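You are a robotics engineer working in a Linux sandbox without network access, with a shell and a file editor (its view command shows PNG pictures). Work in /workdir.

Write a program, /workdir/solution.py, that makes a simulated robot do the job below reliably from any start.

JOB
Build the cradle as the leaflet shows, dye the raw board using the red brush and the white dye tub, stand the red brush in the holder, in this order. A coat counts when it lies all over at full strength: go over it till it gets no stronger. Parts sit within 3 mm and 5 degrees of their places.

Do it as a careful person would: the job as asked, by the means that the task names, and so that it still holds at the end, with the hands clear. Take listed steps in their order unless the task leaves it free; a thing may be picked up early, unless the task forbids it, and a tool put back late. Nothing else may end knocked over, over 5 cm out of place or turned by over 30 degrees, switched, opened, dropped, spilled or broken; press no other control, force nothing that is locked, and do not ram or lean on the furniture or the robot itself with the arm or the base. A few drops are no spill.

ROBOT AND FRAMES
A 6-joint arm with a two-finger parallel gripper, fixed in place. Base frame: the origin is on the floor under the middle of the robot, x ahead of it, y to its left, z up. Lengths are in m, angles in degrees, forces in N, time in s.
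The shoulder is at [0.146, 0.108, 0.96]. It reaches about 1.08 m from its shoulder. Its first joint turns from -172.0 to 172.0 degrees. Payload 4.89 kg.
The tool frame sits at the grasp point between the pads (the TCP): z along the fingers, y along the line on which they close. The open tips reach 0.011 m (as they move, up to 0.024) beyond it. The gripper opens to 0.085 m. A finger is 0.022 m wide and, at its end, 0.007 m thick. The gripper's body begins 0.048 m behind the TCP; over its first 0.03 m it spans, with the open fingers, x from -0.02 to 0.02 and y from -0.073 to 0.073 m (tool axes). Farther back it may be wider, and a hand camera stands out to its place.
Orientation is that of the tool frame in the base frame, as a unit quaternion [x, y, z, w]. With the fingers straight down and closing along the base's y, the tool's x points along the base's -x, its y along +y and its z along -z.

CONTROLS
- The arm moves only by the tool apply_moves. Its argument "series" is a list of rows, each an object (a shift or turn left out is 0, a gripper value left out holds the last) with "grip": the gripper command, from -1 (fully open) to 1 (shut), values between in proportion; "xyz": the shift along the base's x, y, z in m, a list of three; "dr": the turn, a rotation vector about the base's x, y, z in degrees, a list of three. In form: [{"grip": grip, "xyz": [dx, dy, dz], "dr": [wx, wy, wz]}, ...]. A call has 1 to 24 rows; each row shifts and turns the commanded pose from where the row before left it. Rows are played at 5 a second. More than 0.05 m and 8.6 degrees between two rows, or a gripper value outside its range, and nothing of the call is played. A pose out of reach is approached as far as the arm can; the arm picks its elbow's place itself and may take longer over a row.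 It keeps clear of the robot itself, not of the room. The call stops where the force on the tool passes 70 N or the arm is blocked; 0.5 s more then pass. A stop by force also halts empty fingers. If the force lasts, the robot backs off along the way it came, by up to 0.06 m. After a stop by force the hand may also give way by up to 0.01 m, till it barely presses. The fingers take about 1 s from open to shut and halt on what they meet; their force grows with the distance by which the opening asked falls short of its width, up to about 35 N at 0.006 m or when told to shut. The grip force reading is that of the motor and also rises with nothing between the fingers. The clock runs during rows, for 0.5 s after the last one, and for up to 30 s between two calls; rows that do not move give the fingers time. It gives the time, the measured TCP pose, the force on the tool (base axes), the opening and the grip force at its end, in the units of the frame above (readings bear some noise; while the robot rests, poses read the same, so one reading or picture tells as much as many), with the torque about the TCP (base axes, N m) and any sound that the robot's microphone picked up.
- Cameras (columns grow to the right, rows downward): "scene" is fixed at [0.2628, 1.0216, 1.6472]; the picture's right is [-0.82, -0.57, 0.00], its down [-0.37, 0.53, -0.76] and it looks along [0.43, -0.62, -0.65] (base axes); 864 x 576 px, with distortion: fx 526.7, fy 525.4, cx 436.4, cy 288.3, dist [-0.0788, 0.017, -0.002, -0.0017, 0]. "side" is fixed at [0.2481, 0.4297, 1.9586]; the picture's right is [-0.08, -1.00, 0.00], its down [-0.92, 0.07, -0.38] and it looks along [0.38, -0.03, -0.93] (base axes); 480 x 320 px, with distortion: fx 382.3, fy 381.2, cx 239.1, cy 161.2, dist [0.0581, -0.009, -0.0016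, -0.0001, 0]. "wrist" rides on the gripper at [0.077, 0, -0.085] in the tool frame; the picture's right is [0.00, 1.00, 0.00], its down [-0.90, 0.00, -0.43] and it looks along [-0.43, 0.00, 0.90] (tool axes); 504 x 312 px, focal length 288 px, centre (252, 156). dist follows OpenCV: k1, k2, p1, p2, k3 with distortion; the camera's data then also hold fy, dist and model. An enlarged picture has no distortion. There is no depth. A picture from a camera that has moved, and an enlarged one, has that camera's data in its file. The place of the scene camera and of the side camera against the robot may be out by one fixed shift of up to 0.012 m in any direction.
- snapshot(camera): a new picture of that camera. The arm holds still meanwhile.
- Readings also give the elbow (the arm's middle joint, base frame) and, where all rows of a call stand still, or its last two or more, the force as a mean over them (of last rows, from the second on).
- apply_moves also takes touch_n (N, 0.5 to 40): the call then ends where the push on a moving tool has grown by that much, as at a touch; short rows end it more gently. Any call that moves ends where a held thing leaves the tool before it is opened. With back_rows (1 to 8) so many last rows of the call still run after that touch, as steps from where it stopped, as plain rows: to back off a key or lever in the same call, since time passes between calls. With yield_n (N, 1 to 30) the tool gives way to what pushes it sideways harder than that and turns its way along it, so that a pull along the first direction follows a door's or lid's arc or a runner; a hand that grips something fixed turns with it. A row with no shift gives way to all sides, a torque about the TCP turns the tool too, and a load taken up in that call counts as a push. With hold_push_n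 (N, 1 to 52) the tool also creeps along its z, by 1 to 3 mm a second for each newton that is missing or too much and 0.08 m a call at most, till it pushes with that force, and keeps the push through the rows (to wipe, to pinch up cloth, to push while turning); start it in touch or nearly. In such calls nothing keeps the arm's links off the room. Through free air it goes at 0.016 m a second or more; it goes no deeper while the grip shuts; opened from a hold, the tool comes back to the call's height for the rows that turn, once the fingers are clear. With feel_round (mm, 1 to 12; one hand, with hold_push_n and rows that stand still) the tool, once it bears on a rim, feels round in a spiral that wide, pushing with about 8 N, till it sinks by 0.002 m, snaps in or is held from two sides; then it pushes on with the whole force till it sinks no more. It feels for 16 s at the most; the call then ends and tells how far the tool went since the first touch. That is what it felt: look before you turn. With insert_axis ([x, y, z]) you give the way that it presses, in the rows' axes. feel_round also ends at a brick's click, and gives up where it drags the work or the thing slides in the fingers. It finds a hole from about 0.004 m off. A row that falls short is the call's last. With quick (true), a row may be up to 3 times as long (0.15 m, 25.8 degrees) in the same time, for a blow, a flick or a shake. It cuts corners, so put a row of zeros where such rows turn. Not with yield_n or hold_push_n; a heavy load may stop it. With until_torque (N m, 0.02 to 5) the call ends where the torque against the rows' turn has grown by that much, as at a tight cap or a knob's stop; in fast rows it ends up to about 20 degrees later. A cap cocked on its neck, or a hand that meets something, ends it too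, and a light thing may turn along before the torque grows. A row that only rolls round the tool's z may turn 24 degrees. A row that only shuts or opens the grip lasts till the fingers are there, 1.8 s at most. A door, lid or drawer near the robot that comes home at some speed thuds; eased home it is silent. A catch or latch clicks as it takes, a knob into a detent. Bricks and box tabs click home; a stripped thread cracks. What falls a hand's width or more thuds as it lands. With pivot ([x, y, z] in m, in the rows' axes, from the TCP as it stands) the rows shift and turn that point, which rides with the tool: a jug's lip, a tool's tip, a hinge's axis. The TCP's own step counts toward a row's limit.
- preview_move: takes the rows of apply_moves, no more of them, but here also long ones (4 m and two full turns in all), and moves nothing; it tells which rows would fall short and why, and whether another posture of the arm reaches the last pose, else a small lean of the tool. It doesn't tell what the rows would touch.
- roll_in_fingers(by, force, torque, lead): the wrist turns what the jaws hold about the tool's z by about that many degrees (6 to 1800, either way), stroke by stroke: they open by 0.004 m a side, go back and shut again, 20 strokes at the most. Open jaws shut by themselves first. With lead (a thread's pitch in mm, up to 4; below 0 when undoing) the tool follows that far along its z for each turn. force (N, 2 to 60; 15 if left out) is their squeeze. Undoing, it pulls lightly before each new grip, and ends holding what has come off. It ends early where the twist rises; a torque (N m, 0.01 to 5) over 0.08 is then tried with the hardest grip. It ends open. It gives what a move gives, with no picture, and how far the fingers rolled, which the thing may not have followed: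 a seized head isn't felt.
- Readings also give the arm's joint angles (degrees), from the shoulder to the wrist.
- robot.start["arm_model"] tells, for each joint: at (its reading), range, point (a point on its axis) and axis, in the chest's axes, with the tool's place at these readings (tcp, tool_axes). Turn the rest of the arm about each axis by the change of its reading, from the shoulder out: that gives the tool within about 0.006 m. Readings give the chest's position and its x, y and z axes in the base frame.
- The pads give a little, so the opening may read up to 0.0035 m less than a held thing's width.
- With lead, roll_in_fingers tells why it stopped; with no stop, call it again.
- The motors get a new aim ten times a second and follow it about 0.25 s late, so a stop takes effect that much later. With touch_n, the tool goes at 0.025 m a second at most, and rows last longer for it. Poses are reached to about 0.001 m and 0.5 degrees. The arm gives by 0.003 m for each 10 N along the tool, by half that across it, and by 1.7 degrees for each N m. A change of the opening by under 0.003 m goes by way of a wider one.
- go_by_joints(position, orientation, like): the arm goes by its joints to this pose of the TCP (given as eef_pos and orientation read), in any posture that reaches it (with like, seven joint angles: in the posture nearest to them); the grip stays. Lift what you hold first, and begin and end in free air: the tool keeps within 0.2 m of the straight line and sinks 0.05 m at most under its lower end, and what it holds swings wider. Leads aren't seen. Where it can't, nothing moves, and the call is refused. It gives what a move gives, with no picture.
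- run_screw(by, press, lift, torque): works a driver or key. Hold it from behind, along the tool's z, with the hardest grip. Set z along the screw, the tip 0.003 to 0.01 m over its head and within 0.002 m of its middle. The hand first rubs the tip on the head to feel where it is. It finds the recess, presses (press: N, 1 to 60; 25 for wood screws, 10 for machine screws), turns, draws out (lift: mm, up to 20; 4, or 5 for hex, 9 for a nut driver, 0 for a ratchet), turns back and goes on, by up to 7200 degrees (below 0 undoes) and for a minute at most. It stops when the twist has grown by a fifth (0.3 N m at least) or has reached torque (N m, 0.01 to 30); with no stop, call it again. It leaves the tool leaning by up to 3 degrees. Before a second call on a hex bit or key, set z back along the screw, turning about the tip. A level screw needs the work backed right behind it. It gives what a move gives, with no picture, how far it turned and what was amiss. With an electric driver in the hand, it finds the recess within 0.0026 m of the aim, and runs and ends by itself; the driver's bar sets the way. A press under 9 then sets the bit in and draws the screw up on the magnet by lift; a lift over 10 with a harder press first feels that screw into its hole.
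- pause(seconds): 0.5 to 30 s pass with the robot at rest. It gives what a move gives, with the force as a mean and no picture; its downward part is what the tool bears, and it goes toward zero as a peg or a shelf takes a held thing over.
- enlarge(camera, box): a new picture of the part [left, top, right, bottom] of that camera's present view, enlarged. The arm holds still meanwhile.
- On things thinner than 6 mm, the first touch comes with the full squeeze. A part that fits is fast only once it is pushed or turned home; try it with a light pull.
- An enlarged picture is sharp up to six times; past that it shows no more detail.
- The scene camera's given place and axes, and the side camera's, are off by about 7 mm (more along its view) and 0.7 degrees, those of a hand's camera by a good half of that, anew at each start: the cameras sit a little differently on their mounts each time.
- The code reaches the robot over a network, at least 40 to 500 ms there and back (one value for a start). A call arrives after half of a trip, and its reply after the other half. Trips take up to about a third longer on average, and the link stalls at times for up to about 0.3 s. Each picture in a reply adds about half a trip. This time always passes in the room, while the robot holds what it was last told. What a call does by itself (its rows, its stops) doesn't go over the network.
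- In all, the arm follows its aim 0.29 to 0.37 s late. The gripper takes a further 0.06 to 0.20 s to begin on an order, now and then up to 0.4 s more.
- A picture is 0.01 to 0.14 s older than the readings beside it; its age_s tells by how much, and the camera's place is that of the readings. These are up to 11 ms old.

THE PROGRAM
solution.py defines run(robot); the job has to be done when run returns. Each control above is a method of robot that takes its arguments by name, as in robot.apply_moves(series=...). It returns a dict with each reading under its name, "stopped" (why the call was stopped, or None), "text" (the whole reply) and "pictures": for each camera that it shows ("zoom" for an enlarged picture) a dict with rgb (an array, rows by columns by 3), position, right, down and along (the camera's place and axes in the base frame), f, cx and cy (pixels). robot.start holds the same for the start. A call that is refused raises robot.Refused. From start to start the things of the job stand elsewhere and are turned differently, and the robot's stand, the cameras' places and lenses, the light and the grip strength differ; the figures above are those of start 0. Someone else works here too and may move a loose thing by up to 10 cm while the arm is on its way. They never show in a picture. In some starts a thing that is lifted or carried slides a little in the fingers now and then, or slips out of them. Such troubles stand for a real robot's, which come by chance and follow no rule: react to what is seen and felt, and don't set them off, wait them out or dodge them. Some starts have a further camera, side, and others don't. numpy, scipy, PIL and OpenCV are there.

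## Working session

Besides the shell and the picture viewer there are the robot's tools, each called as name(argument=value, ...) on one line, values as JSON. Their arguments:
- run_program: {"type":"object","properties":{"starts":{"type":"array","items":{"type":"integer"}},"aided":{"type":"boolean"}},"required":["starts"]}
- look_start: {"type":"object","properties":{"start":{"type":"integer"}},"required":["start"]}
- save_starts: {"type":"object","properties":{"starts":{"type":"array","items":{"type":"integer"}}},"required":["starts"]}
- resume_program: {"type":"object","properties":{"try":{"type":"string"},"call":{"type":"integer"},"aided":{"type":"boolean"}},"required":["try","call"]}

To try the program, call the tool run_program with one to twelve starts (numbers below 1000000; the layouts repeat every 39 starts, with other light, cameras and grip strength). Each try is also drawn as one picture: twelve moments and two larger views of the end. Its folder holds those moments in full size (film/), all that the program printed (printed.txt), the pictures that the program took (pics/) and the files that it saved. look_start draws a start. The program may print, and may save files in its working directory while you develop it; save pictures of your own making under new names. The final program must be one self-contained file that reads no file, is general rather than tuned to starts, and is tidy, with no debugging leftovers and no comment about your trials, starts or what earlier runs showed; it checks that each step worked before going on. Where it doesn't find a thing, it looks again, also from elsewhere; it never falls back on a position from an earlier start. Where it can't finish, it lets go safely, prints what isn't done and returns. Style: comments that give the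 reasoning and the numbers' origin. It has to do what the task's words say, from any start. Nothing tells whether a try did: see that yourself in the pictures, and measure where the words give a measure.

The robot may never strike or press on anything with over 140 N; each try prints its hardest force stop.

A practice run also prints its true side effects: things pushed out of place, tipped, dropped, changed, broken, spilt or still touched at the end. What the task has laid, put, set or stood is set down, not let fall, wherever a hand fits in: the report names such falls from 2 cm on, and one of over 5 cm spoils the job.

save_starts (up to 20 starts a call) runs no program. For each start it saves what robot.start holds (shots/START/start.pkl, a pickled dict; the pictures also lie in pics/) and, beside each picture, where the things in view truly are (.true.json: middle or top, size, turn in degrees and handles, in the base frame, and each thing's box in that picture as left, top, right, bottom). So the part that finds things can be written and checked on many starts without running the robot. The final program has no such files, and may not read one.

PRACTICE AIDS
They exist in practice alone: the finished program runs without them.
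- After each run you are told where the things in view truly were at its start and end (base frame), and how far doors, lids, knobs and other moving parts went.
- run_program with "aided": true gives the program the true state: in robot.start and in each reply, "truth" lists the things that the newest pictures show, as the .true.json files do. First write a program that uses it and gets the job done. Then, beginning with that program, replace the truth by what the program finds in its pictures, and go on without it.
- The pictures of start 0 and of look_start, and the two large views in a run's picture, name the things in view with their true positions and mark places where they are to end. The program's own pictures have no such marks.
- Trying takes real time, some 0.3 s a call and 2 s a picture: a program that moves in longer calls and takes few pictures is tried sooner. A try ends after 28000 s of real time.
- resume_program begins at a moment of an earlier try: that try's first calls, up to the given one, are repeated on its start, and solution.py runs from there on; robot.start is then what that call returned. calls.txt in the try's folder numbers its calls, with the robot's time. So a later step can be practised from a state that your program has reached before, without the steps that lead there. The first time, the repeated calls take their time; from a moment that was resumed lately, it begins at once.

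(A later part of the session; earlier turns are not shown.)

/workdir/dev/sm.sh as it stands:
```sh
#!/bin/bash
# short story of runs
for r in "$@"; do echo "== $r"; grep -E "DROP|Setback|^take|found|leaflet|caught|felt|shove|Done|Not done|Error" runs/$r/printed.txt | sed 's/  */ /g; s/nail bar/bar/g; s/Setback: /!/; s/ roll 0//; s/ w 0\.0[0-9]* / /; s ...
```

run_program(starts=[21,23,24,4,7,9,15,18], aided=true)

```text
start 21: the program ran to its end; ended at 1279 s after 531 calls; force stops 0; side effects: none; picture: runs/025_start21/film.png
truly, at the start (base frame, m): notched bearer middle [0.617, 0.567, 0.812], turned -91.0 degrees; short nail bar middle [0.613, 0.063, 0.818], turned -4.0 degrees; notched bearer middle [0.662, 0.588, 0.812], turned -89.0 degrees; short nail bar middle [0.687, -0.11, 0.818], turned 38.0 degrees; raw board middle [0.632, 0.296, 0.808], turned -90.0 degrees; red brush middle [0.778, -0.015, 0.886], turned -90.0 degrees; white dye tub middle [0.778, 0.09, 0.828], turned -30.0 degrees; holder top [0.778, -0.015, 0.804], turned -90.0 degrees
truly, at the end (base frame, m): notched bearer middle [0.713, 0.29, 0.821], turned -90.0 degrees; short nail bar middle [0.755, 0.385, 0.838], turned -90.0 degrees; notched bearer middle [0.797, 0.29, 0.821], turned -90.0 degrees; short nail bar middle [0.755, 0.195, 0.838], turned -90.0 degrees; raw board middle [0.755, 0.289, 0.864], turned -90.0 degrees; red brush middle [0.778, -0.011, 0.887], turned -90.0 degrees; white dye tub middle [0.778, 0.09, 0.828], turned -29.0 degrees; holder top [0.778, -0.015, 0.804], turned -90.0 degrees
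 0.  -0.1] red brush err [ 1.1 -0.5 -0.2]
   sight #102/1 q0.90 white dye tub err [ 1.7  0.3 -0.6]
   hold #103 q0.90 moved [-0.5 -0.4  0.3] [0.  0.  0.3] red brush err [0.8 0.2 0.1]
   hold #104 q0.91 moved [-0.3 -0.4 -0.3] [ 0.  -0.1  0.1] red brush err [ 1.3 -0.6 -0.7]
   sight #104/1 q0.91 board err [ 2.  -0.5 -0.3] yaw -0.0
   coat #104 [15, 17, 15, 14, 3, 0, 0, 0, 13, 10, 3, 0, -1, 0, 0, 0]
   hold #105 q0.87 moved [ 0.4  0.3 -0. ] [-0.   0.  -0.2] red brush err [ 0.7  0.1 -0.2]
   pressed left 0.5 off [-0.5  0.1] F [-0.12  0.59  5.96]
   seat True left 0.5 F [-0.12  0.59  5.96]
   sight #108/3 q0.66 red brush err [ 1.  -0.9 -1. ] tilt 2/3
   sight #110/2 q0.91 board err [ 1.4 -0.7 -0.3] yaw -0.0
Done: cradle built, board dyed, brush in its holder.
cpu 279 clock 1279.0 pictures 111

start 23: the program ran to its end; ended at 1503 s after 616 calls; force stops 0; side effects: np tub tipped; spilled 170 ml or g; something was spilt; picture: runs/025_start23/film.png
truly, at the start (base frame, m): notched bearer middle [0.759, 0.541, 0.812], turned -92.0 degrees; short nail bar middle [0.753, -0.007, 0.818], turned 20.0 degrees; notched bearer middle [0.821, 0.57, 0.812], turned 84.0 degrees; short nail bar middle [0.887, -0.121, 0.818], turned -88.0 degrees; raw board middle [0.759, 0.282, 0.808], turned -74.0 degrees; red brush middle [0.928, -0.015, 0.886], turned -90.0 degrees; white dye tub middle [0.871, 0.08, 0.828], turned -112.0 degrees; holder top [0.928, -0.015, 0.804], turned -90.0 degrees
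truly, at the end (base frame, m): notched bearer middle [0.947, 0.29, 0.821], turned -90.0 degrees; short nail bar middle [0.905, 0.194, 0.838], turned -90.0 degrees; notched bearer middle [0.863, 0.29, 0.821], turned 90.0 degrees; short nail bar middle [0.905, 0.385, 0.838], turned -90.0 degrees; raw board middle [0.906, 0.29, 0.864], turned -90.0 degrees; red brush middle [0.895, -0.166, 0.806], turned -64.0 degrees; white dye tub middle [0.924, -0.105, 0.842], turned -130.0 degrees; holder top [0.928, -0.015, 0.804], turned -90.0 degrees
] # 131
   sight #133/3 q0.15 white dye tub NONE white dye tub err [-53.5 183.9 -14.3] tilt 0/87
Setback: did not find the white dye tub again
Traceback (most recent call last):
  File "solution.py", line 1695, in run
    try: _run(robot)
         ~~~~^^^^^^^
  File "solution.py", line 1631, in run
    undone = job.work()
  File "solution.py", line 1602, in work
    if self.step():
       ~~~~~~~~~^^
  File "solution.py", line 1666, in wrapped
    b=before(self,*a,**k) if before else None; r=f(self,*a,**k)
      ~~~~~~^^^^^^^^^^^^^
  File "solution.py", line 1677, in _limit
    if s.arm.reading['clock']>LIMIT[0]: raise RuntimeError('dev time limit')
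                                        ^^^^^^^^^^^^^^^^^^^^^^^^^^^^^^^^^^^^
RuntimeError: dev time limit

cpu 334 clock 1503.4 pictures 141

start 24: the program ran to its end; ended at 1171 s after 533 calls; force stops 0; side effects: none; picture: runs/025_start24/film.png
truly, at the start (base frame, m): notched bearer middle [0.702, 0.495, 0.812], turned -98.0 degrees; short nail bar middle [0.709, -0.04, 0.818], turned -14.0 degrees; notched bearer middle [0.774, 0.487, 0.812], turned -95.0 degrees; short nail bar middle [0.797, -0.036, 0.818], turned 169.0 degrees; raw board middle [0.709, 0.226, 0.808], turned -91.0 degrees; red brush middle [0.878, -0.115, 0.886], turned -90.0 degrees; white dye tub middle [0.81, -0.2, 0.828], turned 10.0 degrees; holder top [0.878, -0.115, 0.804], turned -90.0 degrees
truly, at the end (base frame, m): notched bearer middle [0.813, 0.19, 0.821], turned -90.0 degrees; short nail bar middle [0.854, 0.285, 0.838], turned -90.0 degrees; notched bearer middle [0.897, 0.19, 0.821], turned -90.0 degrees; short nail bar middle [0.855, 0.095, 0.838], turned -90.0 degrees; raw board middle [0.856, 0.191, 0.864], turned -90.0 degrees; red brush middle [0.877, -0.115, 0.886], turned -90.0 degrees; white dye tub middle [0.81, -0.2, 0.828], turned 10.0 degrees; holder top [0.878, -0.115, 0.804], turned -90.0 degrees
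 -0.3] [ 0. -0. -1.] red brush err [-0.6  0.9  0.6]
   sight #82/1 q0.87 white dye tub err [-1.   1.3 -0.6]
   hold #83 q0.89 moved [-1.7 -1.  -0.1] [-0.   0.   0.9] red brush err [ 0.7  1.  -0.9] tilt 1/1
   hold #84 q0.91 moved [-0.9 -0.2  0.3] [-0.   0.  -0.2] red brush err [ 1.3  1.  -2.2]
   sight #84/1 q0.91 board err [-0.4  0.7 -0.3] yaw 0.1
   coat #84 [0, 0, 0, 0, 0, 0, 0, 0, 0, 0, 0, 0, 0, 0, 0, 0]
   hold #85 q0.87 moved [ 1.   0.2 -0.1] [-0.  -0.1 -0.4] red brush err [ 0.4  0.6 -1.1]
   pressed left -0.3 off [-0.3  0.5] F [-0.25  0.83  3.87]
   seat True left -0.3 F [-0.25  0.83  3.87]
   sight #88/3 q0.67 red brush err [ 0.2  0.9 -1.2]
   sight #90/2 q0.92 board err [-0.7  0.6 -0.3] yaw 0.0
Done: cradle built, board dyed, brush in its holder.
cpu 206 clock 1170.6 pictures 91

start 4: the program ran to its end; ended at 1119 s after 505 calls; force stops 0; side effects: none; picture: runs/025_start4/film.png
truly, at the start (base frame, m): notched bearer middle [0.761, 0.546, 0.812], turned -93.0 degrees; short nail bar middle [0.78, -0.042, 0.818], turned -54.0 degrees; notched bearer middle [0.827, 0.491, 0.812], turned -90.0 degrees; short nail bar middle [0.897, -0.022, 0.818], turned -169.0 degrees; raw board middle [0.78, 0.221, 0.808], turned -80.0 degrees; red brush middle [0.928, -0.115, 0.886], turned -90.0 degrees; white dye tub middle [0.902, -0.235, 0.828], turned -78.0 degrees; holder top [0.928, -0.115, 0.804], turned -90.0 degrees
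truly, at the end (base frame, m): notched bearer middle [0.947, 0.19, 0.821], turned -90.0 degrees; short nail bar middle [0.905, 0.285, 0.838], turned -90.0 degrees; notched bearer middle [0.863, 0.19, 0.821], turned -90.0 degrees; short nail bar middle [0.905, 0.095, 0.838], turned -90.0 degrees; raw board middle [0.905, 0.191, 0.864], turned -90.0 degrees; red brush middle [0.928, -0.115, 0.886], turned -90.0 degrees; white dye tub middle [0.902, -0.235, 0.828], turned -78.0 degrees; holder top [0.928, -0.115, 0.804], turned -90.0 degrees
-0.   0.   0.4] red brush err [ 1.1  0.3 -0.6]
   sight #83/1 q0.77 white dye tub err [ 1.   0.  -0.4]
   hold #84 q0.87 moved [-1.3  0.6  0.1] [-0.  -0.1 -0.3] red brush err [ 1.4  0.4 -0.8] tilt 1/1
   hold #85 q0.88 moved [-0.1  0.5  0.2] [0.  0.1 0.1] red brush err [ 2.5 -0.  -1.8]
   sight #85/1 q0.90 board err [ 1.  -0.5 -0.1] yaw -0.1
   coat #85 [-1, 0, 0, 0, 0, 0, 0, 0, -1, 0, 0, -1, -1, -2, -2, 0]
   hold #86 q0.86 moved [ 0.7 -0.6 -0.2] [ 0.  -0.   0.7] red brush err [ 0.9  0.1 -1.2]
   pressed left -0.4 off [-0.5 -0.1] F [-1.33 -0.71  6.09]
   seat True left -0.4 F [-1.33 -0.71  6.09]
   sight #89/3 q0.65 red brush err [ 1.3  0.2 -0.4]
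   sight #91/2 q0.82 board err [ 0.9 -0.4 -0.1] yaw -0.1
Done: cradle built, board dyed, brush in its holder.
cpu 246 clock 1118.7 pictures 92

start 7: the program ran to its end; ended at 1296 s after 548 calls; force stops 0; side effects: none; picture: runs/025_start7/film.png
truly, at the start (base frame, m): notched bearer middle [0.736, 0.455, 0.812], turned -92.0 degrees; short nail bar middle [0.749, -0.088, 0.818], turned 4.0 degrees; notched bearer middle [0.813, 0.525, 0.812], turned -90.0 degrees; short nail bar middle [0.826, -0.123, 0.818], turned 157.0 degrees; raw board middle [0.77, 0.171, 0.808], turned -86.0 degrees; red brush middle [0.928, -0.115, 0.886], turned -90.0 degrees; white dye tub middle [0.945, -0.025, 0.828], turned -80.0 degrees; holder top [0.928, -0.115, 0.804], turned -90.0 degrees
truly, at the end (base frame, m): notched bearer middle [0.863, 0.19, 0.821], turned -90.0 degrees; short nail bar middle [0.906, 0.285, 0.838], turned -90.0 degrees; notched bearer middle [0.947, 0.19, 0.821], turned -90.0 degrees; short nail bar middle [0.906, 0.095, 0.838], turned -90.0 degrees; raw board middle [0.905, 0.19, 0.864], turned -90.0 degrees; red brush middle [0.928, -0.119, 0.887], turned -89.0 degrees; white dye tub middle [0.945, -0.025, 0.828], turned -80.0 degrees; holder top [0.928, -0.115, 0.804], turned -90.0 degrees
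0.1] [ 0.  -0.   0.1] red brush err [-1.1  1.6  0.5]
   sight #86/1 q0.87 white dye tub err [-0.4  0.6  0.1]
   hold #87 q0.89 moved [-0.4  0.  -0. ] [-0.  -0.  -0.1] red brush err [-0.9  0.7  0.3]
   hold #88 q0.89 moved [0.3 0.1 0. ] [ 0.   0.1 -0.1] red brush err [-1.   1.5  0.6]
   sight #88/1 q0.89 board err [-0.4  0.9  0.4] yaw -0.2
   coat #88 [0, 0, 0, 0, 0, 0, 0, 0, 0, 0, 0, 0, 0, 0, 0, 0]
   hold #89 q0.89 moved [-0.3 -0.2 -0.1] [-0.  -0.1  0. ] red brush err [-1.3  1.5 -0.1]
   pressed left -0.2 off [-0.1 -0.4] F [-0.73 -0.82  3.22]
   seat True left -0.2 F [-0.73 -0.82  3.22]
   sight #92/3 q0.72 red brush err [ 0.6  1.1 -2.3] tilt 2/2
   sight #94/2 q0.90 board err [-0.4  1.   0.4] yaw -0.2
Done: cradle built, board dyed, brush in its holder.
cpu 222 clock 1295.4 pictures 95

start 9: the program ran to its end; ended at 1543 s after 581 calls; force stops 0; side effects: np brush on the floor; picture: runs/025_start9/film.png
truly, at the start (base frame, m): notched bearer middle [0.66, 0.572, 0.812], turned -91.0 degrees; short nail bar middle [0.653, -0.024, 0.818], turned 177.0 degrees; notched bearer middle [0.709, 0.555, 0.812], turned -89.0 degrees; short nail bar middle [0.731, 0.024, 0.818], turned -14.0 degrees; raw board middle [0.646, 0.216, 0.808], turned -90.0 degrees; red brush middle [0.828, -0.065, 0.886], turned -90.0 degrees; white dye tub middle [0.841, 0.051, 0.828], turned -77.0 degrees; holder top [0.828, -0.065, 0.804], turned -90.0 degrees
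truly, at the end (base frame, m): notched bearer middle [0.847, 0.24, 0.821], turned 90.0 degrees; short nail bar middle [0.806, 0.335, 0.838], turned -90.0 degrees; notched bearer middle [0.763, 0.24, 0.821], turned -90.0 degrees; short nail bar middle [0.805, 0.145, 0.838], turned -90.0 degrees; raw board middle [0.805, 0.24, 0.864], turned -90.0 degrees; red brush middle [0.804, 0.313, 0.006], turned 62.0 degrees; white dye tub middle [0.841, 0.051, 0.828], turned -77.0 degrees; holder top [0.828, -0.065, 0.804], turned -90.0 degrees; dyed maple slat middle [0.96, -0.145, 0.828], turned -89.0 degrees; small pigeonhole drawer middle [1.14, 0.249, 0.857], turned -1.0 degrees
d brush NONE red brush err [   4.3 -264.4  823.8] tilt 6/90
   found q0.49 [0.863 0.057 0.842] red brush err [  63.6 -252.7  837.9] tilt 24/90
Traceback (most recent call last):
  File "solution.py", line 1695, in run
    try: _run(robot)
         ~~~~^^^^^^^
  File "solution.py", line 1631, in run
    undone = job.work()
  File "solution.py", line 1602, in work
    if self.step():
       ~~~~~~~~~^^
  File "solution.py", line 1666, in wrapped
    b=before(self,*a,**k) if before else None; r=f(self,*a,**k)
      ~~~~~~^^^^^^^^^^^^^
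  File "solution.py", line 1677, in _limit
    if s.arm.reading['clock']>LIMIT[0]: raise RuntimeError('dev time limit')
                                        ^^^^^^^^^^^^^^^^^^^^^^^^^^^^^^^^^^^^
RuntimeError: dev time limit

cpu 476 clock 1542.7 pictures 139

start 15: the program ran to its end; ended at 1166 s after 520 calls; force stops 0; side effects: none; picture: runs/025_start15/film.png
truly, at the start (base frame, m): notched bearer middle [0.705, 0.511, 0.812], turned -86.0 degrees; short nail bar middle [0.718, -0.114, 0.818], turned 2.0 degrees; notched bearer middle [0.759, 0.477, 0.812], turned -88.0 degrees; short nail bar middle [0.809, -0.138, 0.818], turned -177.0 degrees; raw board middle [0.702, 0.216, 0.808], turned -84.0 degrees; red brush middle [0.878, -0.115, 0.886], turned -90.0 degrees; white dye tub middle [0.9, -0.013, 0.828], turned -2.0 degrees; holder top [0.878, -0.115, 0.804], turned -90.0 degrees
truly, at the end (base frame, m): notched bearer middle [0.813, 0.19, 0.821], turned -90.0 degrees; short nail bar middle [0.855, 0.285, 0.838], turned -90.0 degrees; notched bearer middle [0.897, 0.19, 0.821], turned -90.0 degrees; short nail bar middle [0.856, 0.095, 0.838], turned -90.0 degrees; raw board middle [0.856, 0.191, 0.864], turned -90.0 degrees; red brush middle [0.879, -0.115, 0.886], turned -90.0 degrees; white dye tub middle [0.9, -0.013, 0.828], turned -2.0 degrees; holder top [0.878, -0.115, 0.804], turned -90.0 degrees
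 0.8 0. ] [-0.  -0.  -0.6] red brush err [-0.2  2.   1.5]
   sight #93/1 q0.88 white dye tub err [ 0.4  1.5 -0.1]
   hold #94 q0.89 moved [-1.1 -0.7  0.2] [-0.   0.   0.6] red brush err [1.  1.7 0.2] tilt 1/1
   hold #95 q0.89 moved [ 0.3  0.2 -0.2] [-0.  -0.1 -1. ] red brush err [0.7 1.3 0.2]
   sight #95/1 q0.94 board err [0.3 1.4 0.2] yaw -0.1
   coat #95 [0, 0, 0, 0, 0, 0, 0, 0, 0, 0, 1, 1, 0, 0, 0, 0]
   hold #96 q0.87 moved [-0.1 -0.3  0.1] [-0.   0.   0.2] red brush err [1.  1.5 0.5] tilt 0/1
   pressed left 0.3 off [0.6 0.2] F [-0.83  0.86  5.75]
   seat True left 0.3 F [-0.83  0.86  5.75]
   sight #99/3 q0.71 red brush err [ 1.1  1.1 -1.5]
   sight #101/2 q0.93 board err [0.3 1.5 0.2] yaw -0.1
Done: cradle built, board dyed, brush in its holder.
cpu 284 clock 1165.6 pictures 102

start 18: the program ran to its end; ended at 1373 s after 583 calls; force stops 0; side effects: none; picture: runs/025_start18/film.png
truly, at the start (base frame, m): notched bearer middle [0.692, 0.367, 0.812], turned -91.0 degrees; short nail bar middle [0.692, -0.196, 0.818], turned 2.0 degrees; notched bearer middle [0.738, 0.39, 0.812], turned -88.0 degrees; short nail bar middle [0.878, -0.325, 0.818], turned -137.0 degrees; raw board middle [0.728, 0.072, 0.808], turned 85.0 degrees; red brush middle [0.878, -0.215, 0.886], turned -90.0 degrees; white dye tub middle [0.817, -0.118, 0.828], turned -64.0 degrees; holder top [0.878, -0.215, 0.804], turned -90.0 degrees
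truly, at the end (base frame, m): notched bearer middle [0.897, 0.09, 0.821], turned -90.0 degrees; short nail bar middle [0.855, 0.185, 0.838], turned -90.0 degrees; notched bearer middle [0.813, 0.09, 0.821], turned -90.0 degrees; short nail bar middle [0.855, -0.005, 0.838], turned -90.0 degrees; raw board middle [0.854, 0.09, 0.864], turned 90.0 degrees; red brush middle [0.879, -0.219, 0.886], turned 90.0 degrees; white dye tub middle [0.817, -0.118, 0.828], turned -64.0 degrees; holder top [0.878, -0.215, 0.804], turned -90.0 degrees
 -0.3] [0.  0.1 0.1] red brush err [-1.6  0.5  0.6]
   sight #96/1 q0.90 white dye tub err [-1.6  0.2  0.7]
   hold #97 q0.90 moved [-0.1  0.2  0.3] [-0.   0.  -0.1] red brush err [-0.8  0.6 -0. ]
   hold #98 q0.90 moved [-0.4  0.1 -0.2] [ 0. -0. -0.] red brush err [-0.6 -0.1 -0. ]
   sight #98/1 q0.87 board err [-1.5  0.1  1. ] yaw -0.1
   coat #98 [0, 0, 0, 0, 0, 0, 0, 0, 0, 0, 0, 0, 0, 0, 0, 0]
   hold #99 q0.88 moved [ 0.5 -0.2  0.1] [-0.  -0.   0.1] red brush err [-0.9  0.4  0.3]
   pressed left -0.3 off [0.5 0.5] F [ 1.81 -0.12  4.09]
   seat True left -0.3 F [ 1.81 -0.12  4.09]
   sight #102/3 q0.65 red brush err [-0.2  0.2 -1.2] tilt 3/3
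   sight #104/2 q0.92 board err [-1.   0.4  1. ] yaw -0.2
Done: cradle built, board dyed, brush in its holder.
cpu 260 clock 1372.7 pictures 105
```

```bash
cd /workdir; ls runs | tail -12; W=140 N=80 dev/sm.sh 025_start23 025_start9; grep -E "JAM|^slide|staged|tipped" runs/025*/printed.txt | cut -c1-220 | head -60
```

```text
024_start23
024_start24
024_start4
024_start7
025_start15
025_start18
025_start21
025_start23
025_start24
025_start4
025_start7
025_start9
== 025_start23
 leaflet [361.4 38.7 0. ] -89.8 
 found q0.75 [0.822 0.569 0.8 ] bearer err [-0.3 -1.3 -0.3] yaw 0.1
 found q0.83 [0.791 0.541 0.8 ] bearer err [-1. -0.6 -0.3] yaw 0.2
!the fingers had no room around the bearer
 found q0.87 [0.822 0.569 0.8 ] bearer err [-0.5 -1.3 -0.3] yaw 0.2
 found q0.86 [0.779 0.556 0.8 ] bearer err [-1. -1.1 -0.3] yaw -0.2
take bearer t=260.3 cost 8.9 roll -5 at [-70. 0. 33.] z [ 0.04 0.5 -0.87]
!the fingers met something on the way down to the bearer
 found q0.86 [0.779 0.556 0.8 ] bearer err [-0.8 -1.2 -0.3] yaw -0.2
take bearer t=329.4 cost 8.9 roll -5 at [-70. 0. 33.] z [ 0.04 0.5 -0.87]
take bearer t=409.2 cost 2.1 at [36. 0. 29.] z [ 0.03 0.34 -0.94]
take bar t=476.3 cost 3.1 at [-19. 0. 26.] z [ 0.77 0.03 -0.64]
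take bar t=551.3 cost 0.8 at [-0. 0. 26.] z [-0. 0. -1.]
take board t=623.3 cost 0.6 at [ 2. 0. 24.] z [-0.05 0.17 -0.98]
take red brush t=712.1 cost 0.3 at [49. -3. 6.] z [ 0.52 0.02 -0.86]
DROP red brush [ 1. 100. 174.] t 758.3
!slip
 found q0.46 [0.813 0.216 0.797] red brush err [ 0.2 -1. -2.7] tilt 90/90
take red brush t=785.0 cost 10.7 at [62. 0. 37.] z [ 0.03 0.5 -0.87]
take red brush t=906.6 cost 0.3 at [49. -3. 6.] z [ 0.5 -0.03 -0.87]
DROP red brush [-209. 35. 163.] t 996.8
!slip
 found q0.49 [0.872 0.039 0.853] red brush err [ 0.3 -1. -2.6] tilt 63/63
take red brush t=1046.0 cost 1.8 roll -15 at [50. -1. 6.] z [ 0.28 0.86 -0.42]
!could not make out how the red brush sits in the fingers
!the red brush is not where it was
 found q0.59 [ 0.894 -0.167 0.8 ] red brush err [-0.9 -1.4 -0.3] tilt 90/90
!did not find the white dye tub again
 if s.arm.reading['clock']>LIMIT[0]: raise RuntimeError('dev time limit')
RuntimeError: dev time limit
== 025_start9
 leaflet [370.2 55. 0. ] -92.5 
 found q0.88 [0.684 0.573 0.8 ] bearer err [ 0.8 0.3 -0.3] yaw 0.2
 found q0.90 [0.713 0.556 0.8 ] bearer err [ 1.6 0.5 -0.3] yaw 0.2
!the fingers had no room around the bearer
 found q0.89 [0.672 0.586 0.8 ] bearer err [ 1. 0.3 -0.3] yaw 0.5
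take bearer t=212.9 cost 7.5 at [-61. 0. 32.] z [ 0. 0.09 -1. ]
!the fingers met something on the way down to the bearer
 found q0.89 [0.672 0.586 0.8 ] bearer err [ 1.1 0.4 -0.3] yaw 0.5
take bearer t=283.1 cost 7.5 at [-61. 0. 32.] z [ 0. 0.09 -1. ]
take bearer t=384.2 cost 4.6 roll 5 at [-17. 0. 28.] z [-0. -0.09 -1. ]
!slip
 found q0.91 [0.696 0.452 0.8 ] bearer err [ 1. 1. -0.3] yaw 0.5
take bearer t=444.0 cost 2.2 at [18. 0. 28.] z [-0. -0.17 -0.98]
take bar t=527.8 cost 3.8 at [-22. 0. 27.] z [-0.04 -0.71 -0.71]
take bar t=599.5 cost 0.7 at [-0. 0. 26.] z [ 0. 0. -1.]
take board t=658.8 cost 0.5 at [-0. 0. 22.] z [ 0. 0. -1.]
take red brush t=745.9 cost 0.9 at [57. 17. 6.] z [ 0.5 -0.01 -0.86]
DROP red brush [-248. 30. 175.] t 791.8
!slip
 found q0.38 [0.774 0.051 0.815] red brush err [ 1.4 1.6 -2.2] tilt 78/77
take red brush t=817.9 cost 3.8 at [52. 0. 29.] z [ 0.05 -0.3 -0.95]
DROP red brush [-276. 12. 164.] t 870.4
!slip
 found q0.33 [0.743 0.049 0.815] red brush err [ 1. -0.4 -2.2] tilt 76/77
take red brush t=893.1 cost 2.3 at [38. 0. 10.] z [-0.05 -0.36 -0.93]
take red brush t=1014.0 cost 0.9 at [57. 17. 6.] z [ 0.51 0.02 -0.86]
DROP red brush [ -0. 31. 174.] t 1059.6
!slip
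 found q0.35 [0.69 0.267 0.826] red brush err [ 1.1 -0.1 -0.3] tilt 104/104
take red brush t=1114.3 cost 1.5 at [55. 20. 6.] z [ 0.73 -0.47 -0.5 ]
!slip
 found q0.58 [0.808 0.043 0.83 ] red brush err [ 4.3 -264.4 823.8] tilt 6/90
take red brush t=1300.0 cost 0.5 at [59. 12. 6.] z [-0.3 -0.06 -0.95]
!the red brush is not where it was
!did not find the red brush again
 found q0.49 [0.863 0.057 0.842] red brush err [ 63.6 -252.7 837.9] tilt 24/90
 if s.arm.reading['clock']>LIMIT[0]: raise RuntimeError('dev time limit')
RuntimeError: dev time limit
runs/025_start15/printed.txt:JAM 0.028 the fingers had no room around the bearer
runs/025_start15/printed.txt:slide bearer self [-2.  0. 49.] [ 0.01  0.34 -0.94] [-14.  14.   0.]
runs/025_start15/printed.txt:   staged 5.0 [-320.   60.    0.]
runs/025_start18/printed.txt:JAM 0.023 the fingers had no room around the bearer
runs/025_start18/printed.txt:slide bearer self [ 1.  0. 49.] [ 0.01 -0.26 -0.97] [-20.  -1.   0.]
runs/025_start21/printed.txt:JAM 0.021 the fingers had no room around the bearer
runs/025_start21/printed.txt:slide bearer self [ 2.  0. 49.] [ 0.02 -0.34 -0.94] [-20.  -1.   0.]
runs/025_start23/printed.txt:JAM 0.035 the fingers had no room around the bearer
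runs/025_start23/printed.txt:slide bearer other [-1.  0. 48.] [ 0.01  0.17 -0.98] [-13.  15.   0.]
runs/025_start23/printed.txt:   staged 11.9 [-470.   60.    0.]
runs/025_start23/printed.txt:   staged 10.0 [280. 150.   0.]
runs/025_start23/printed.txt:   staged 11.9 [-470.   60.    0.]
runs/025_start23/printed.txt:   staged 10.1 [280. 150.   0.]
runs/025_start23/printed.txt:   staged 10.2 [-80. 120.   0.]
runs/025_start24/printed.txt:JAM 0.049 the fingers had no room around the bearer
runs/025_start24/printed.txt:   staged 5.4 [-200.   30.   12.]
runs/025_start4/printed.txt:JAM 0.042 the fingers had no room around the bearer
runs/025_start7/printed.txt:JAM 0.053 the fingers had no room around the bearer
runs/025_start7/printed.txt:   staged 4.7 [-260.   90.    0.]
runs/025_start9/printed.txt:JAM 0.025 the fingers had no room around the bearer
runs/025_start9/printed.txt:slide bearer self [ 2.  0. 49.] [ 0.02  0.34 -0.94] [-13.  15.   0.]
runs/025_start9/printed.txt:   staged 8.2 [340. 150.   0.]
runs/025_start9/printed.txt:   staged 9.7 [-380.   60.    0.]
runs/025_start9/printed.txt:   staged 8.2 [340. 150.   0.]
runs/025_start9/printed.txt:   staged 9.7 [-380.   60.    0.]
```

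```bash
cd /workdir; wc -l dev/src/*; cat dev/src/70_job.py
```

```text
   104 dev/src/10_geometry.py
   118 dev/src/20_shapes.py
   150 dev/src/30_arm.py
   249 dev/src/35_eye.py
   300 dev/src/40_plan.py
   249 dev/src/50_scout.py
   213 dev/src/60_hand.py
   244 dev/src/70_job.py
    13 dev/src/80_run.py
   171 dev/src/90_aided.py
    61 dev/src/90_dev.py
    14 dev/src/91_track.py
     9 dev/src/92_wander.py
    29 dev/src/93_brush.py
     8 dev/src/94_lane.py
    13 dev/src/95_offset.py
    34 dev/src/96_drop.py
    13 dev/src/97_jam.py
  1992 total
# ---------------------------------------------------------------- the job
# The cradle as the leaflet shows it, in the plate's frame (x along it, y toward the robot): the bearers on
# the dowels, the bars in their notches with both rows of four nails toward -x, the board on the nails.
SEATS = ((BEARER, flat((0, -0.042, 0.009), 0)), (BEARER, flat((0, 0.042, 0.009), 0)),
         (BAR, flat((0.095, 0, 0.020), -90)), (BAR, flat((-0.095, 0, 0.020), -90)),
         (BOARD, flat((0, 0, 0.056), 0)))
LANES = (-0.014, 0.014)  # the brush is 26 mm wide and the board 56 mm
STROKE_END = 0.103  # the 10 mm thick tip stays on the board, whose ends are at 112 mm
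BRUSH_PUSH = 3  # N: enough to lay dye on, too little to drag or tip the board on its nails
# The coat is read as log(R / B) in 8 patches a lane, of 9 points each; the brush hides the very middle.
PATCHES = MM * np.array([[(x + dx, np.sign(lane) * y, 16) for dx in (-5, 0, 5) for y in (12, 16, 20)]
                         for lane in LANES for x in (-99, -74, -49, -24, 24, 49, 74, 99)])
DYED, NO_STRONGER = 0.15, 0.04  # a full coat adds 0.3 to 0.5 to the raw wood's reading, which repeats within 0.02
MOST_ROUNDS, MOST_STEPS = 7, 80  # without setbacks it takes 2 rounds and 9 steps
MOST_SETBACKS = 10  # at any one stage of the work


class Job(Handler):
    def __init__(self, robot):
        super().__init__(robot)
        self.coated = False
        self.shades = []  # the board's patches: raw, and then after each round

    def goals(self, shape, seat):
        goal = self.plan.origin @ seat
        return [goal] if shape is BAR else [goal, goal @ HALF_TURN]

    def occupant(self, shape, seat):
        """The part that is in that seat, with some margin against the 3 mm and 5 degrees allowed."""
        for part, goal in itertools.product(self.all_of(shape), self.goals(shape, seat)):
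            off = inv(goal) @ part.frame
            if np.linalg.norm(off[:2, 3]) < 0.0024 and abs(off[2, 3]) < 0.003 and np.linalg.norm(turn_of(off)) < 2.5:
                return part
        return None

    def open_seat(self):
        return next((seat for seat in SEATS if not self.occupant(*seat)), None)

    def brush_stands(self):
        """Whether the brush's tip is on the floor of the holder's slot, with the handle up."""
        brush = inv(self.all_of(HOLDER)[0].frame) @ self.all_of(BRUSH)[0].frame
        return not self.held and brush[2, 0] > 0.97 and (abs(apply(brush, TIP)) < (0.012, 0.008, 0.012)).all()

    def build(self, shape, seat):
        """Fills a seat, after clearing away any part that lies in the way from above."""
        settled = [self.occupant(*other) for other in itertools.takewhile(lambda other: other[1] is not seat, SEATS)]
        settled += [self.occupant(*other) for other in SEATS if other[0] is shape]
        loose = [part for part in self.all_of(*PARTS) if part not in settled]
        goals = self.goals(shape, seat)
        shaft = np.concatenate([raised(goals[0], up) @ shape.hull for up in (0, 0.02, 0.04)])
        in_the_way = [part for part in loose if gaps(part.hull, shaft).min() < 0.003]
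        in_the_way.sort(key=lambda part: -highest(part.hull))
        tops = [self.top_of(part) for part in in_the_way[:1] or loose if part.shape is shape or in_the_way]
        fitting = [part for part in tops if part.shape is shape]
        if fitting:
            return self.bring(fitting, goals)
        grasps = self.plan.ways_to_take(tops[0], tops[0].frame)
        if not grasps:
            return self.make_room(tops[0])
        self.take(tops[0], grasps[0])
        self.set_aside()

    def stand_brush(self):
        holder, brush = self.all_of(HOLDER)[0], self.all_of(BRUSH)[0]
        goals = [holder.frame @ turn @ IN_HOLDER for turn in (np.eye(4), HALF_TURN)]
        if not self.held:
            return self.bring([brush], goals)
        self.put(min(goals, key=lambda goal: np.linalg.norm(turn_of(inv(goal) @ brush.frame))))
        self.locate(brush, self.look_round(apply(brush.frame, (0, 0, 0)), 0.25), 0.4 * TUMBLING)

    def upright_at(self, point):
        """The brush's pose with its tip at that point and its breadth across the board."""
        brush, yaw = self.all_of(BRUSH)[0], yaw_of(self.plan.origin)
        options = [flat(point, yaw + turn) @ ON_TIP for turn in (0, 180)]
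        return max(options, key=lambda frame: frame[:3, 1] @ brush.frame[:3, 1])

    def take_brush(self):
        brush, tub, holder = (self.all_of(shape)[0] for shape in (BRUSH, TUB, HOLDER))
        board = self.occupant(*SEATS[-1])
        self.locate(tub, [self.look_at(tub.centre, 0.27, 0)])
        views = self.look_round(holder.place + (0, 0, 0.08), 0.25)
        self.locate(holder, views)
        self.locate(brush, views, 0.4 * TUMBLING)
        points = [*apply(board.frame, [(x, y, 0.016) for x in (-STROKE_END, STROKE_END) for y in LANES]), tub.place + (0, 0, 0.014)]
        ways = [grasp for grasp in self.plan.ways_to_take(brush, brush.frame, rolled=False) if grasp.width < 0.015]
        grasp = self.plan.best_for(brush, ways, [self.upright_at(point) for point in points])
        if grasp.frame is None:
            raise Trouble("found no grasp of the brush that reaches tub and board")
        self.take(brush, grasp)

    def dip(self):
        """Dips the bristles, and lets them drain over the dye so that they do not drip on the way."""
        arm, tub = self.arm, self.all_of(TUB)[0]

        def tool(height):
            return self.upright_at(tub.place + (0, 0, height)) @ self.grasp

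        self.travel(tool(0.08))
        self.locate(tub, [self.measure_hold()])
        arm.settle(tool(0.08), 0.003)
        touched = arm.creep(tool(0.014), 0.035, touch=3)  # the dye stands 38 mm high, the bristles are 38 mm long
        arm.play([{}] * 5)
        arm.straight(tool(0.05), 0.01)
        arm.play([{}] * 24)
        arm.straight(tool(0.085), 0.01)
        if touched:
            tub.unsure = True
            raise Trouble("the brush met something in the tub")

    def paint(self, board, lane):
        """Four strokes along one half of the board, beginning and ending in its middle."""
        arm = self.arm

        def tool(x, height):
            return self.upright_at(apply(board.frame, (x, lane, BOARD.size[2] + height))) @ self.grasp

        self.travel(tool(0, 0.02))
        self.measure_hold()
        free = arm.force[2]
        arm.settle(tool(0, 0.004), MM)
        for _ in range(20):
            if arm.force[2] - free > 1.5:
                break
            arm.straight(tool(0, arm.tool[2, 3] - tool(0, 0)[2, 3] - MM))
        else:
            raise Trouble("the brush did not reach the board")
        # Each stroke goes in three parts, so that the drift is made good before the board's end.
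        for x in np.array([0.7, 1, 0, -0.7, -1, 0, 0.7, 1, 0, -0.7, -1, 0]) * STROKE_END:
            aim = tool(x, 0)
            aim[2, 3] = arm.tool[2, 3]
            arm.straight(aim, 0.012, hold_push_n=BRUSH_PUSH, insert_axis=[0, 0, -1])
        arm.straight(raised(arm.tool, 0.02), 0.01)

    def measure_coat(self, board):
        """Reads the board's patches, seen past the brush while that is held low over the plate's front."""
        points = apply(board.frame, PATCHES.reshape(-1, 3))

        def off_centre(tool):
            seen = apply(inv(tool @ self.eye.mount), points)
            return abs(seen[:, :2] / seen[:, 2:] / (0.8, 0.45)).max()  # 1 is near the picture's border

        tools = [self.upright_at(apply(self.plan.origin, (0, y, z))) @ self.grasp
                 for z in (0.092, 0.12) for y in (0.03, 0.045, 0.06, 0.08)]
        self.travel(min(tools, key=lambda tool: max(off_centre(tool), 1)))
        view = self.measure_hold()
        self.confirm(board, [view], 0.2 * SLIDING)
        colour = sample(view.colour, view.project(points))
        colour[blocked(view.camera[:3, 3], points, swollen(self.held.hull, 0.002))] = np.nan
        return np.ma.masked_invalid(colour[:, 0] + colour[:, 1]).reshape(len(PATCHES), -1).mean(1)

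    def dye(self):
        """One more round over the whole board; the coat is done when a round has made it no stronger."""
        if not self.held:
            self.take_brush()
        board = self.occupant(*SEATS[-1])
        if not self.shades:
            self.shades.append(self.measure_coat(board))
        for lane in LANES:
            self.dip()
            self.paint(board, lane)
        self.shades.append(self.measure_coat(board))
        raw, (before, now) = self.shades[0], self.shades[-2:]
        self.coated = bool((now - before).max() < NO_STRONGER and (now - raw).min() > DYED)

    def recover(self, first_try):
        """Gets back to an empty hand in free air after a step went wrong."""
        arm, part = self.arm, self.held
        if part and not arm.holding:  # it fell, shortly before the arm stopped
            part.frame, part.unsure, self.held = arm.tool @ inv(self.grasp), True, None
            back = arm.last[:3, 3] - arm.tool[:3, 3]
            part.frame = pose(back * min(0.5, 0.07 / (np.linalg.norm(back) + MM))) @ part.frame
        if self.held:
            if lowest(arm.tool @ inv(self.grasp) @ part.shape.hull) < self.plan.bench + 0.08:
                arm.straight(raised(arm.tool, 0.02), touch_n=15)
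            return self.stand_brush() if part.shape is BRUSH and first_try else self.set_aside()
        if arm.opening < 0.075:
            arm.grip(arm.opening + PLAY if arm.opening > 0.005 else 0.02)
        rise = np.clip(self.plan.bench + 0.2 - arm.tool[2, 3], 0, 0.08)  # the brush in its holder is 0.17 m high
        arm.straight(raised(arm.tool, rise), touch_n=15)
        arm.grip(WIDE_OPEN)

    def step(self):
        """Does the next thing that the state of the work calls for; returns whether all is done."""
        unsure = [thing for thing in self.things if thing.unsure]
        seat = self.open_seat()
        dyeing = not self.coated and len(self.shades) <= MOST_ROUNDS
        if self.held and self.held.shape is not BRUSH:
            self.set_aside()
        elif self.held and (unsure or seat or not dyeing):
            self.stand_brush()
        elif unsure:
            self.find_again(unsure[0])
        elif not self.held and not self.brush_stands():
            self.stand_brush()
        elif seat:
            self.coated = False  # a last round follows any work on the cradle, which keeps the order of the steps
            self.build(*seat)
        elif dyeing:
            self.dye()
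        else:
            return self.inspect()
        return False

    def inspect(self):
        """A last look at the board; what lies under it is held in place by dowels and notches."""
        board = self.occupant(*SEATS[-1])
        self.locate(board, [self.look_at(board.centre, 0.28, yaw) for yaw in (0, -60)])
        return not self.open_seat() and not any(thing.unsure for thing in self.things)

    def work(self):
        """Works till the job is done or no headway is made; returns what is left undone."""
        self.survey()
        farthest, setbacks = 0, 0
        for _ in range(MOST_STEPS):
            reached = sum(self.occupant(*seat) is not None for seat in SEATS) + len(self.shades)
            if reached > farthest:
                farthest, setbacks = reached, 0
            try:
                if self.step():
                    break
            except Trouble as trouble:
                print(f"Setback: {trouble}")
                setbacks += 1
                for attempt in range(3):
                    try:
                        self.recover(attempt == 0)
                        break
                    except Trouble as further:
                        print(f"Setback: {further}")
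                if setbacks > MOST_SETBACKS:
                    break
        checks = [(self.open_seat(), "the cradle is not complete"), (not self.coated, "the coat is not at full strength"),
                  (not self.brush_stands(), "the brush is not in the holder")]
        checks += [(thing.unsure, f"the {thing.shape.name} was lost from sight") for thing in self.things]
        return [text for undone, text in checks if undone]

    def withdraw(self):
        """Lets go of whatever is still held, resting on what is under it, and takes the hand up and away."""
        if self.held:
            self.give_up_hold()
        x, z, _ = SWEEPS[0]
        self.travel(pose((x, 0.1, z), (0, -15, 0)) @ DOWN)
```

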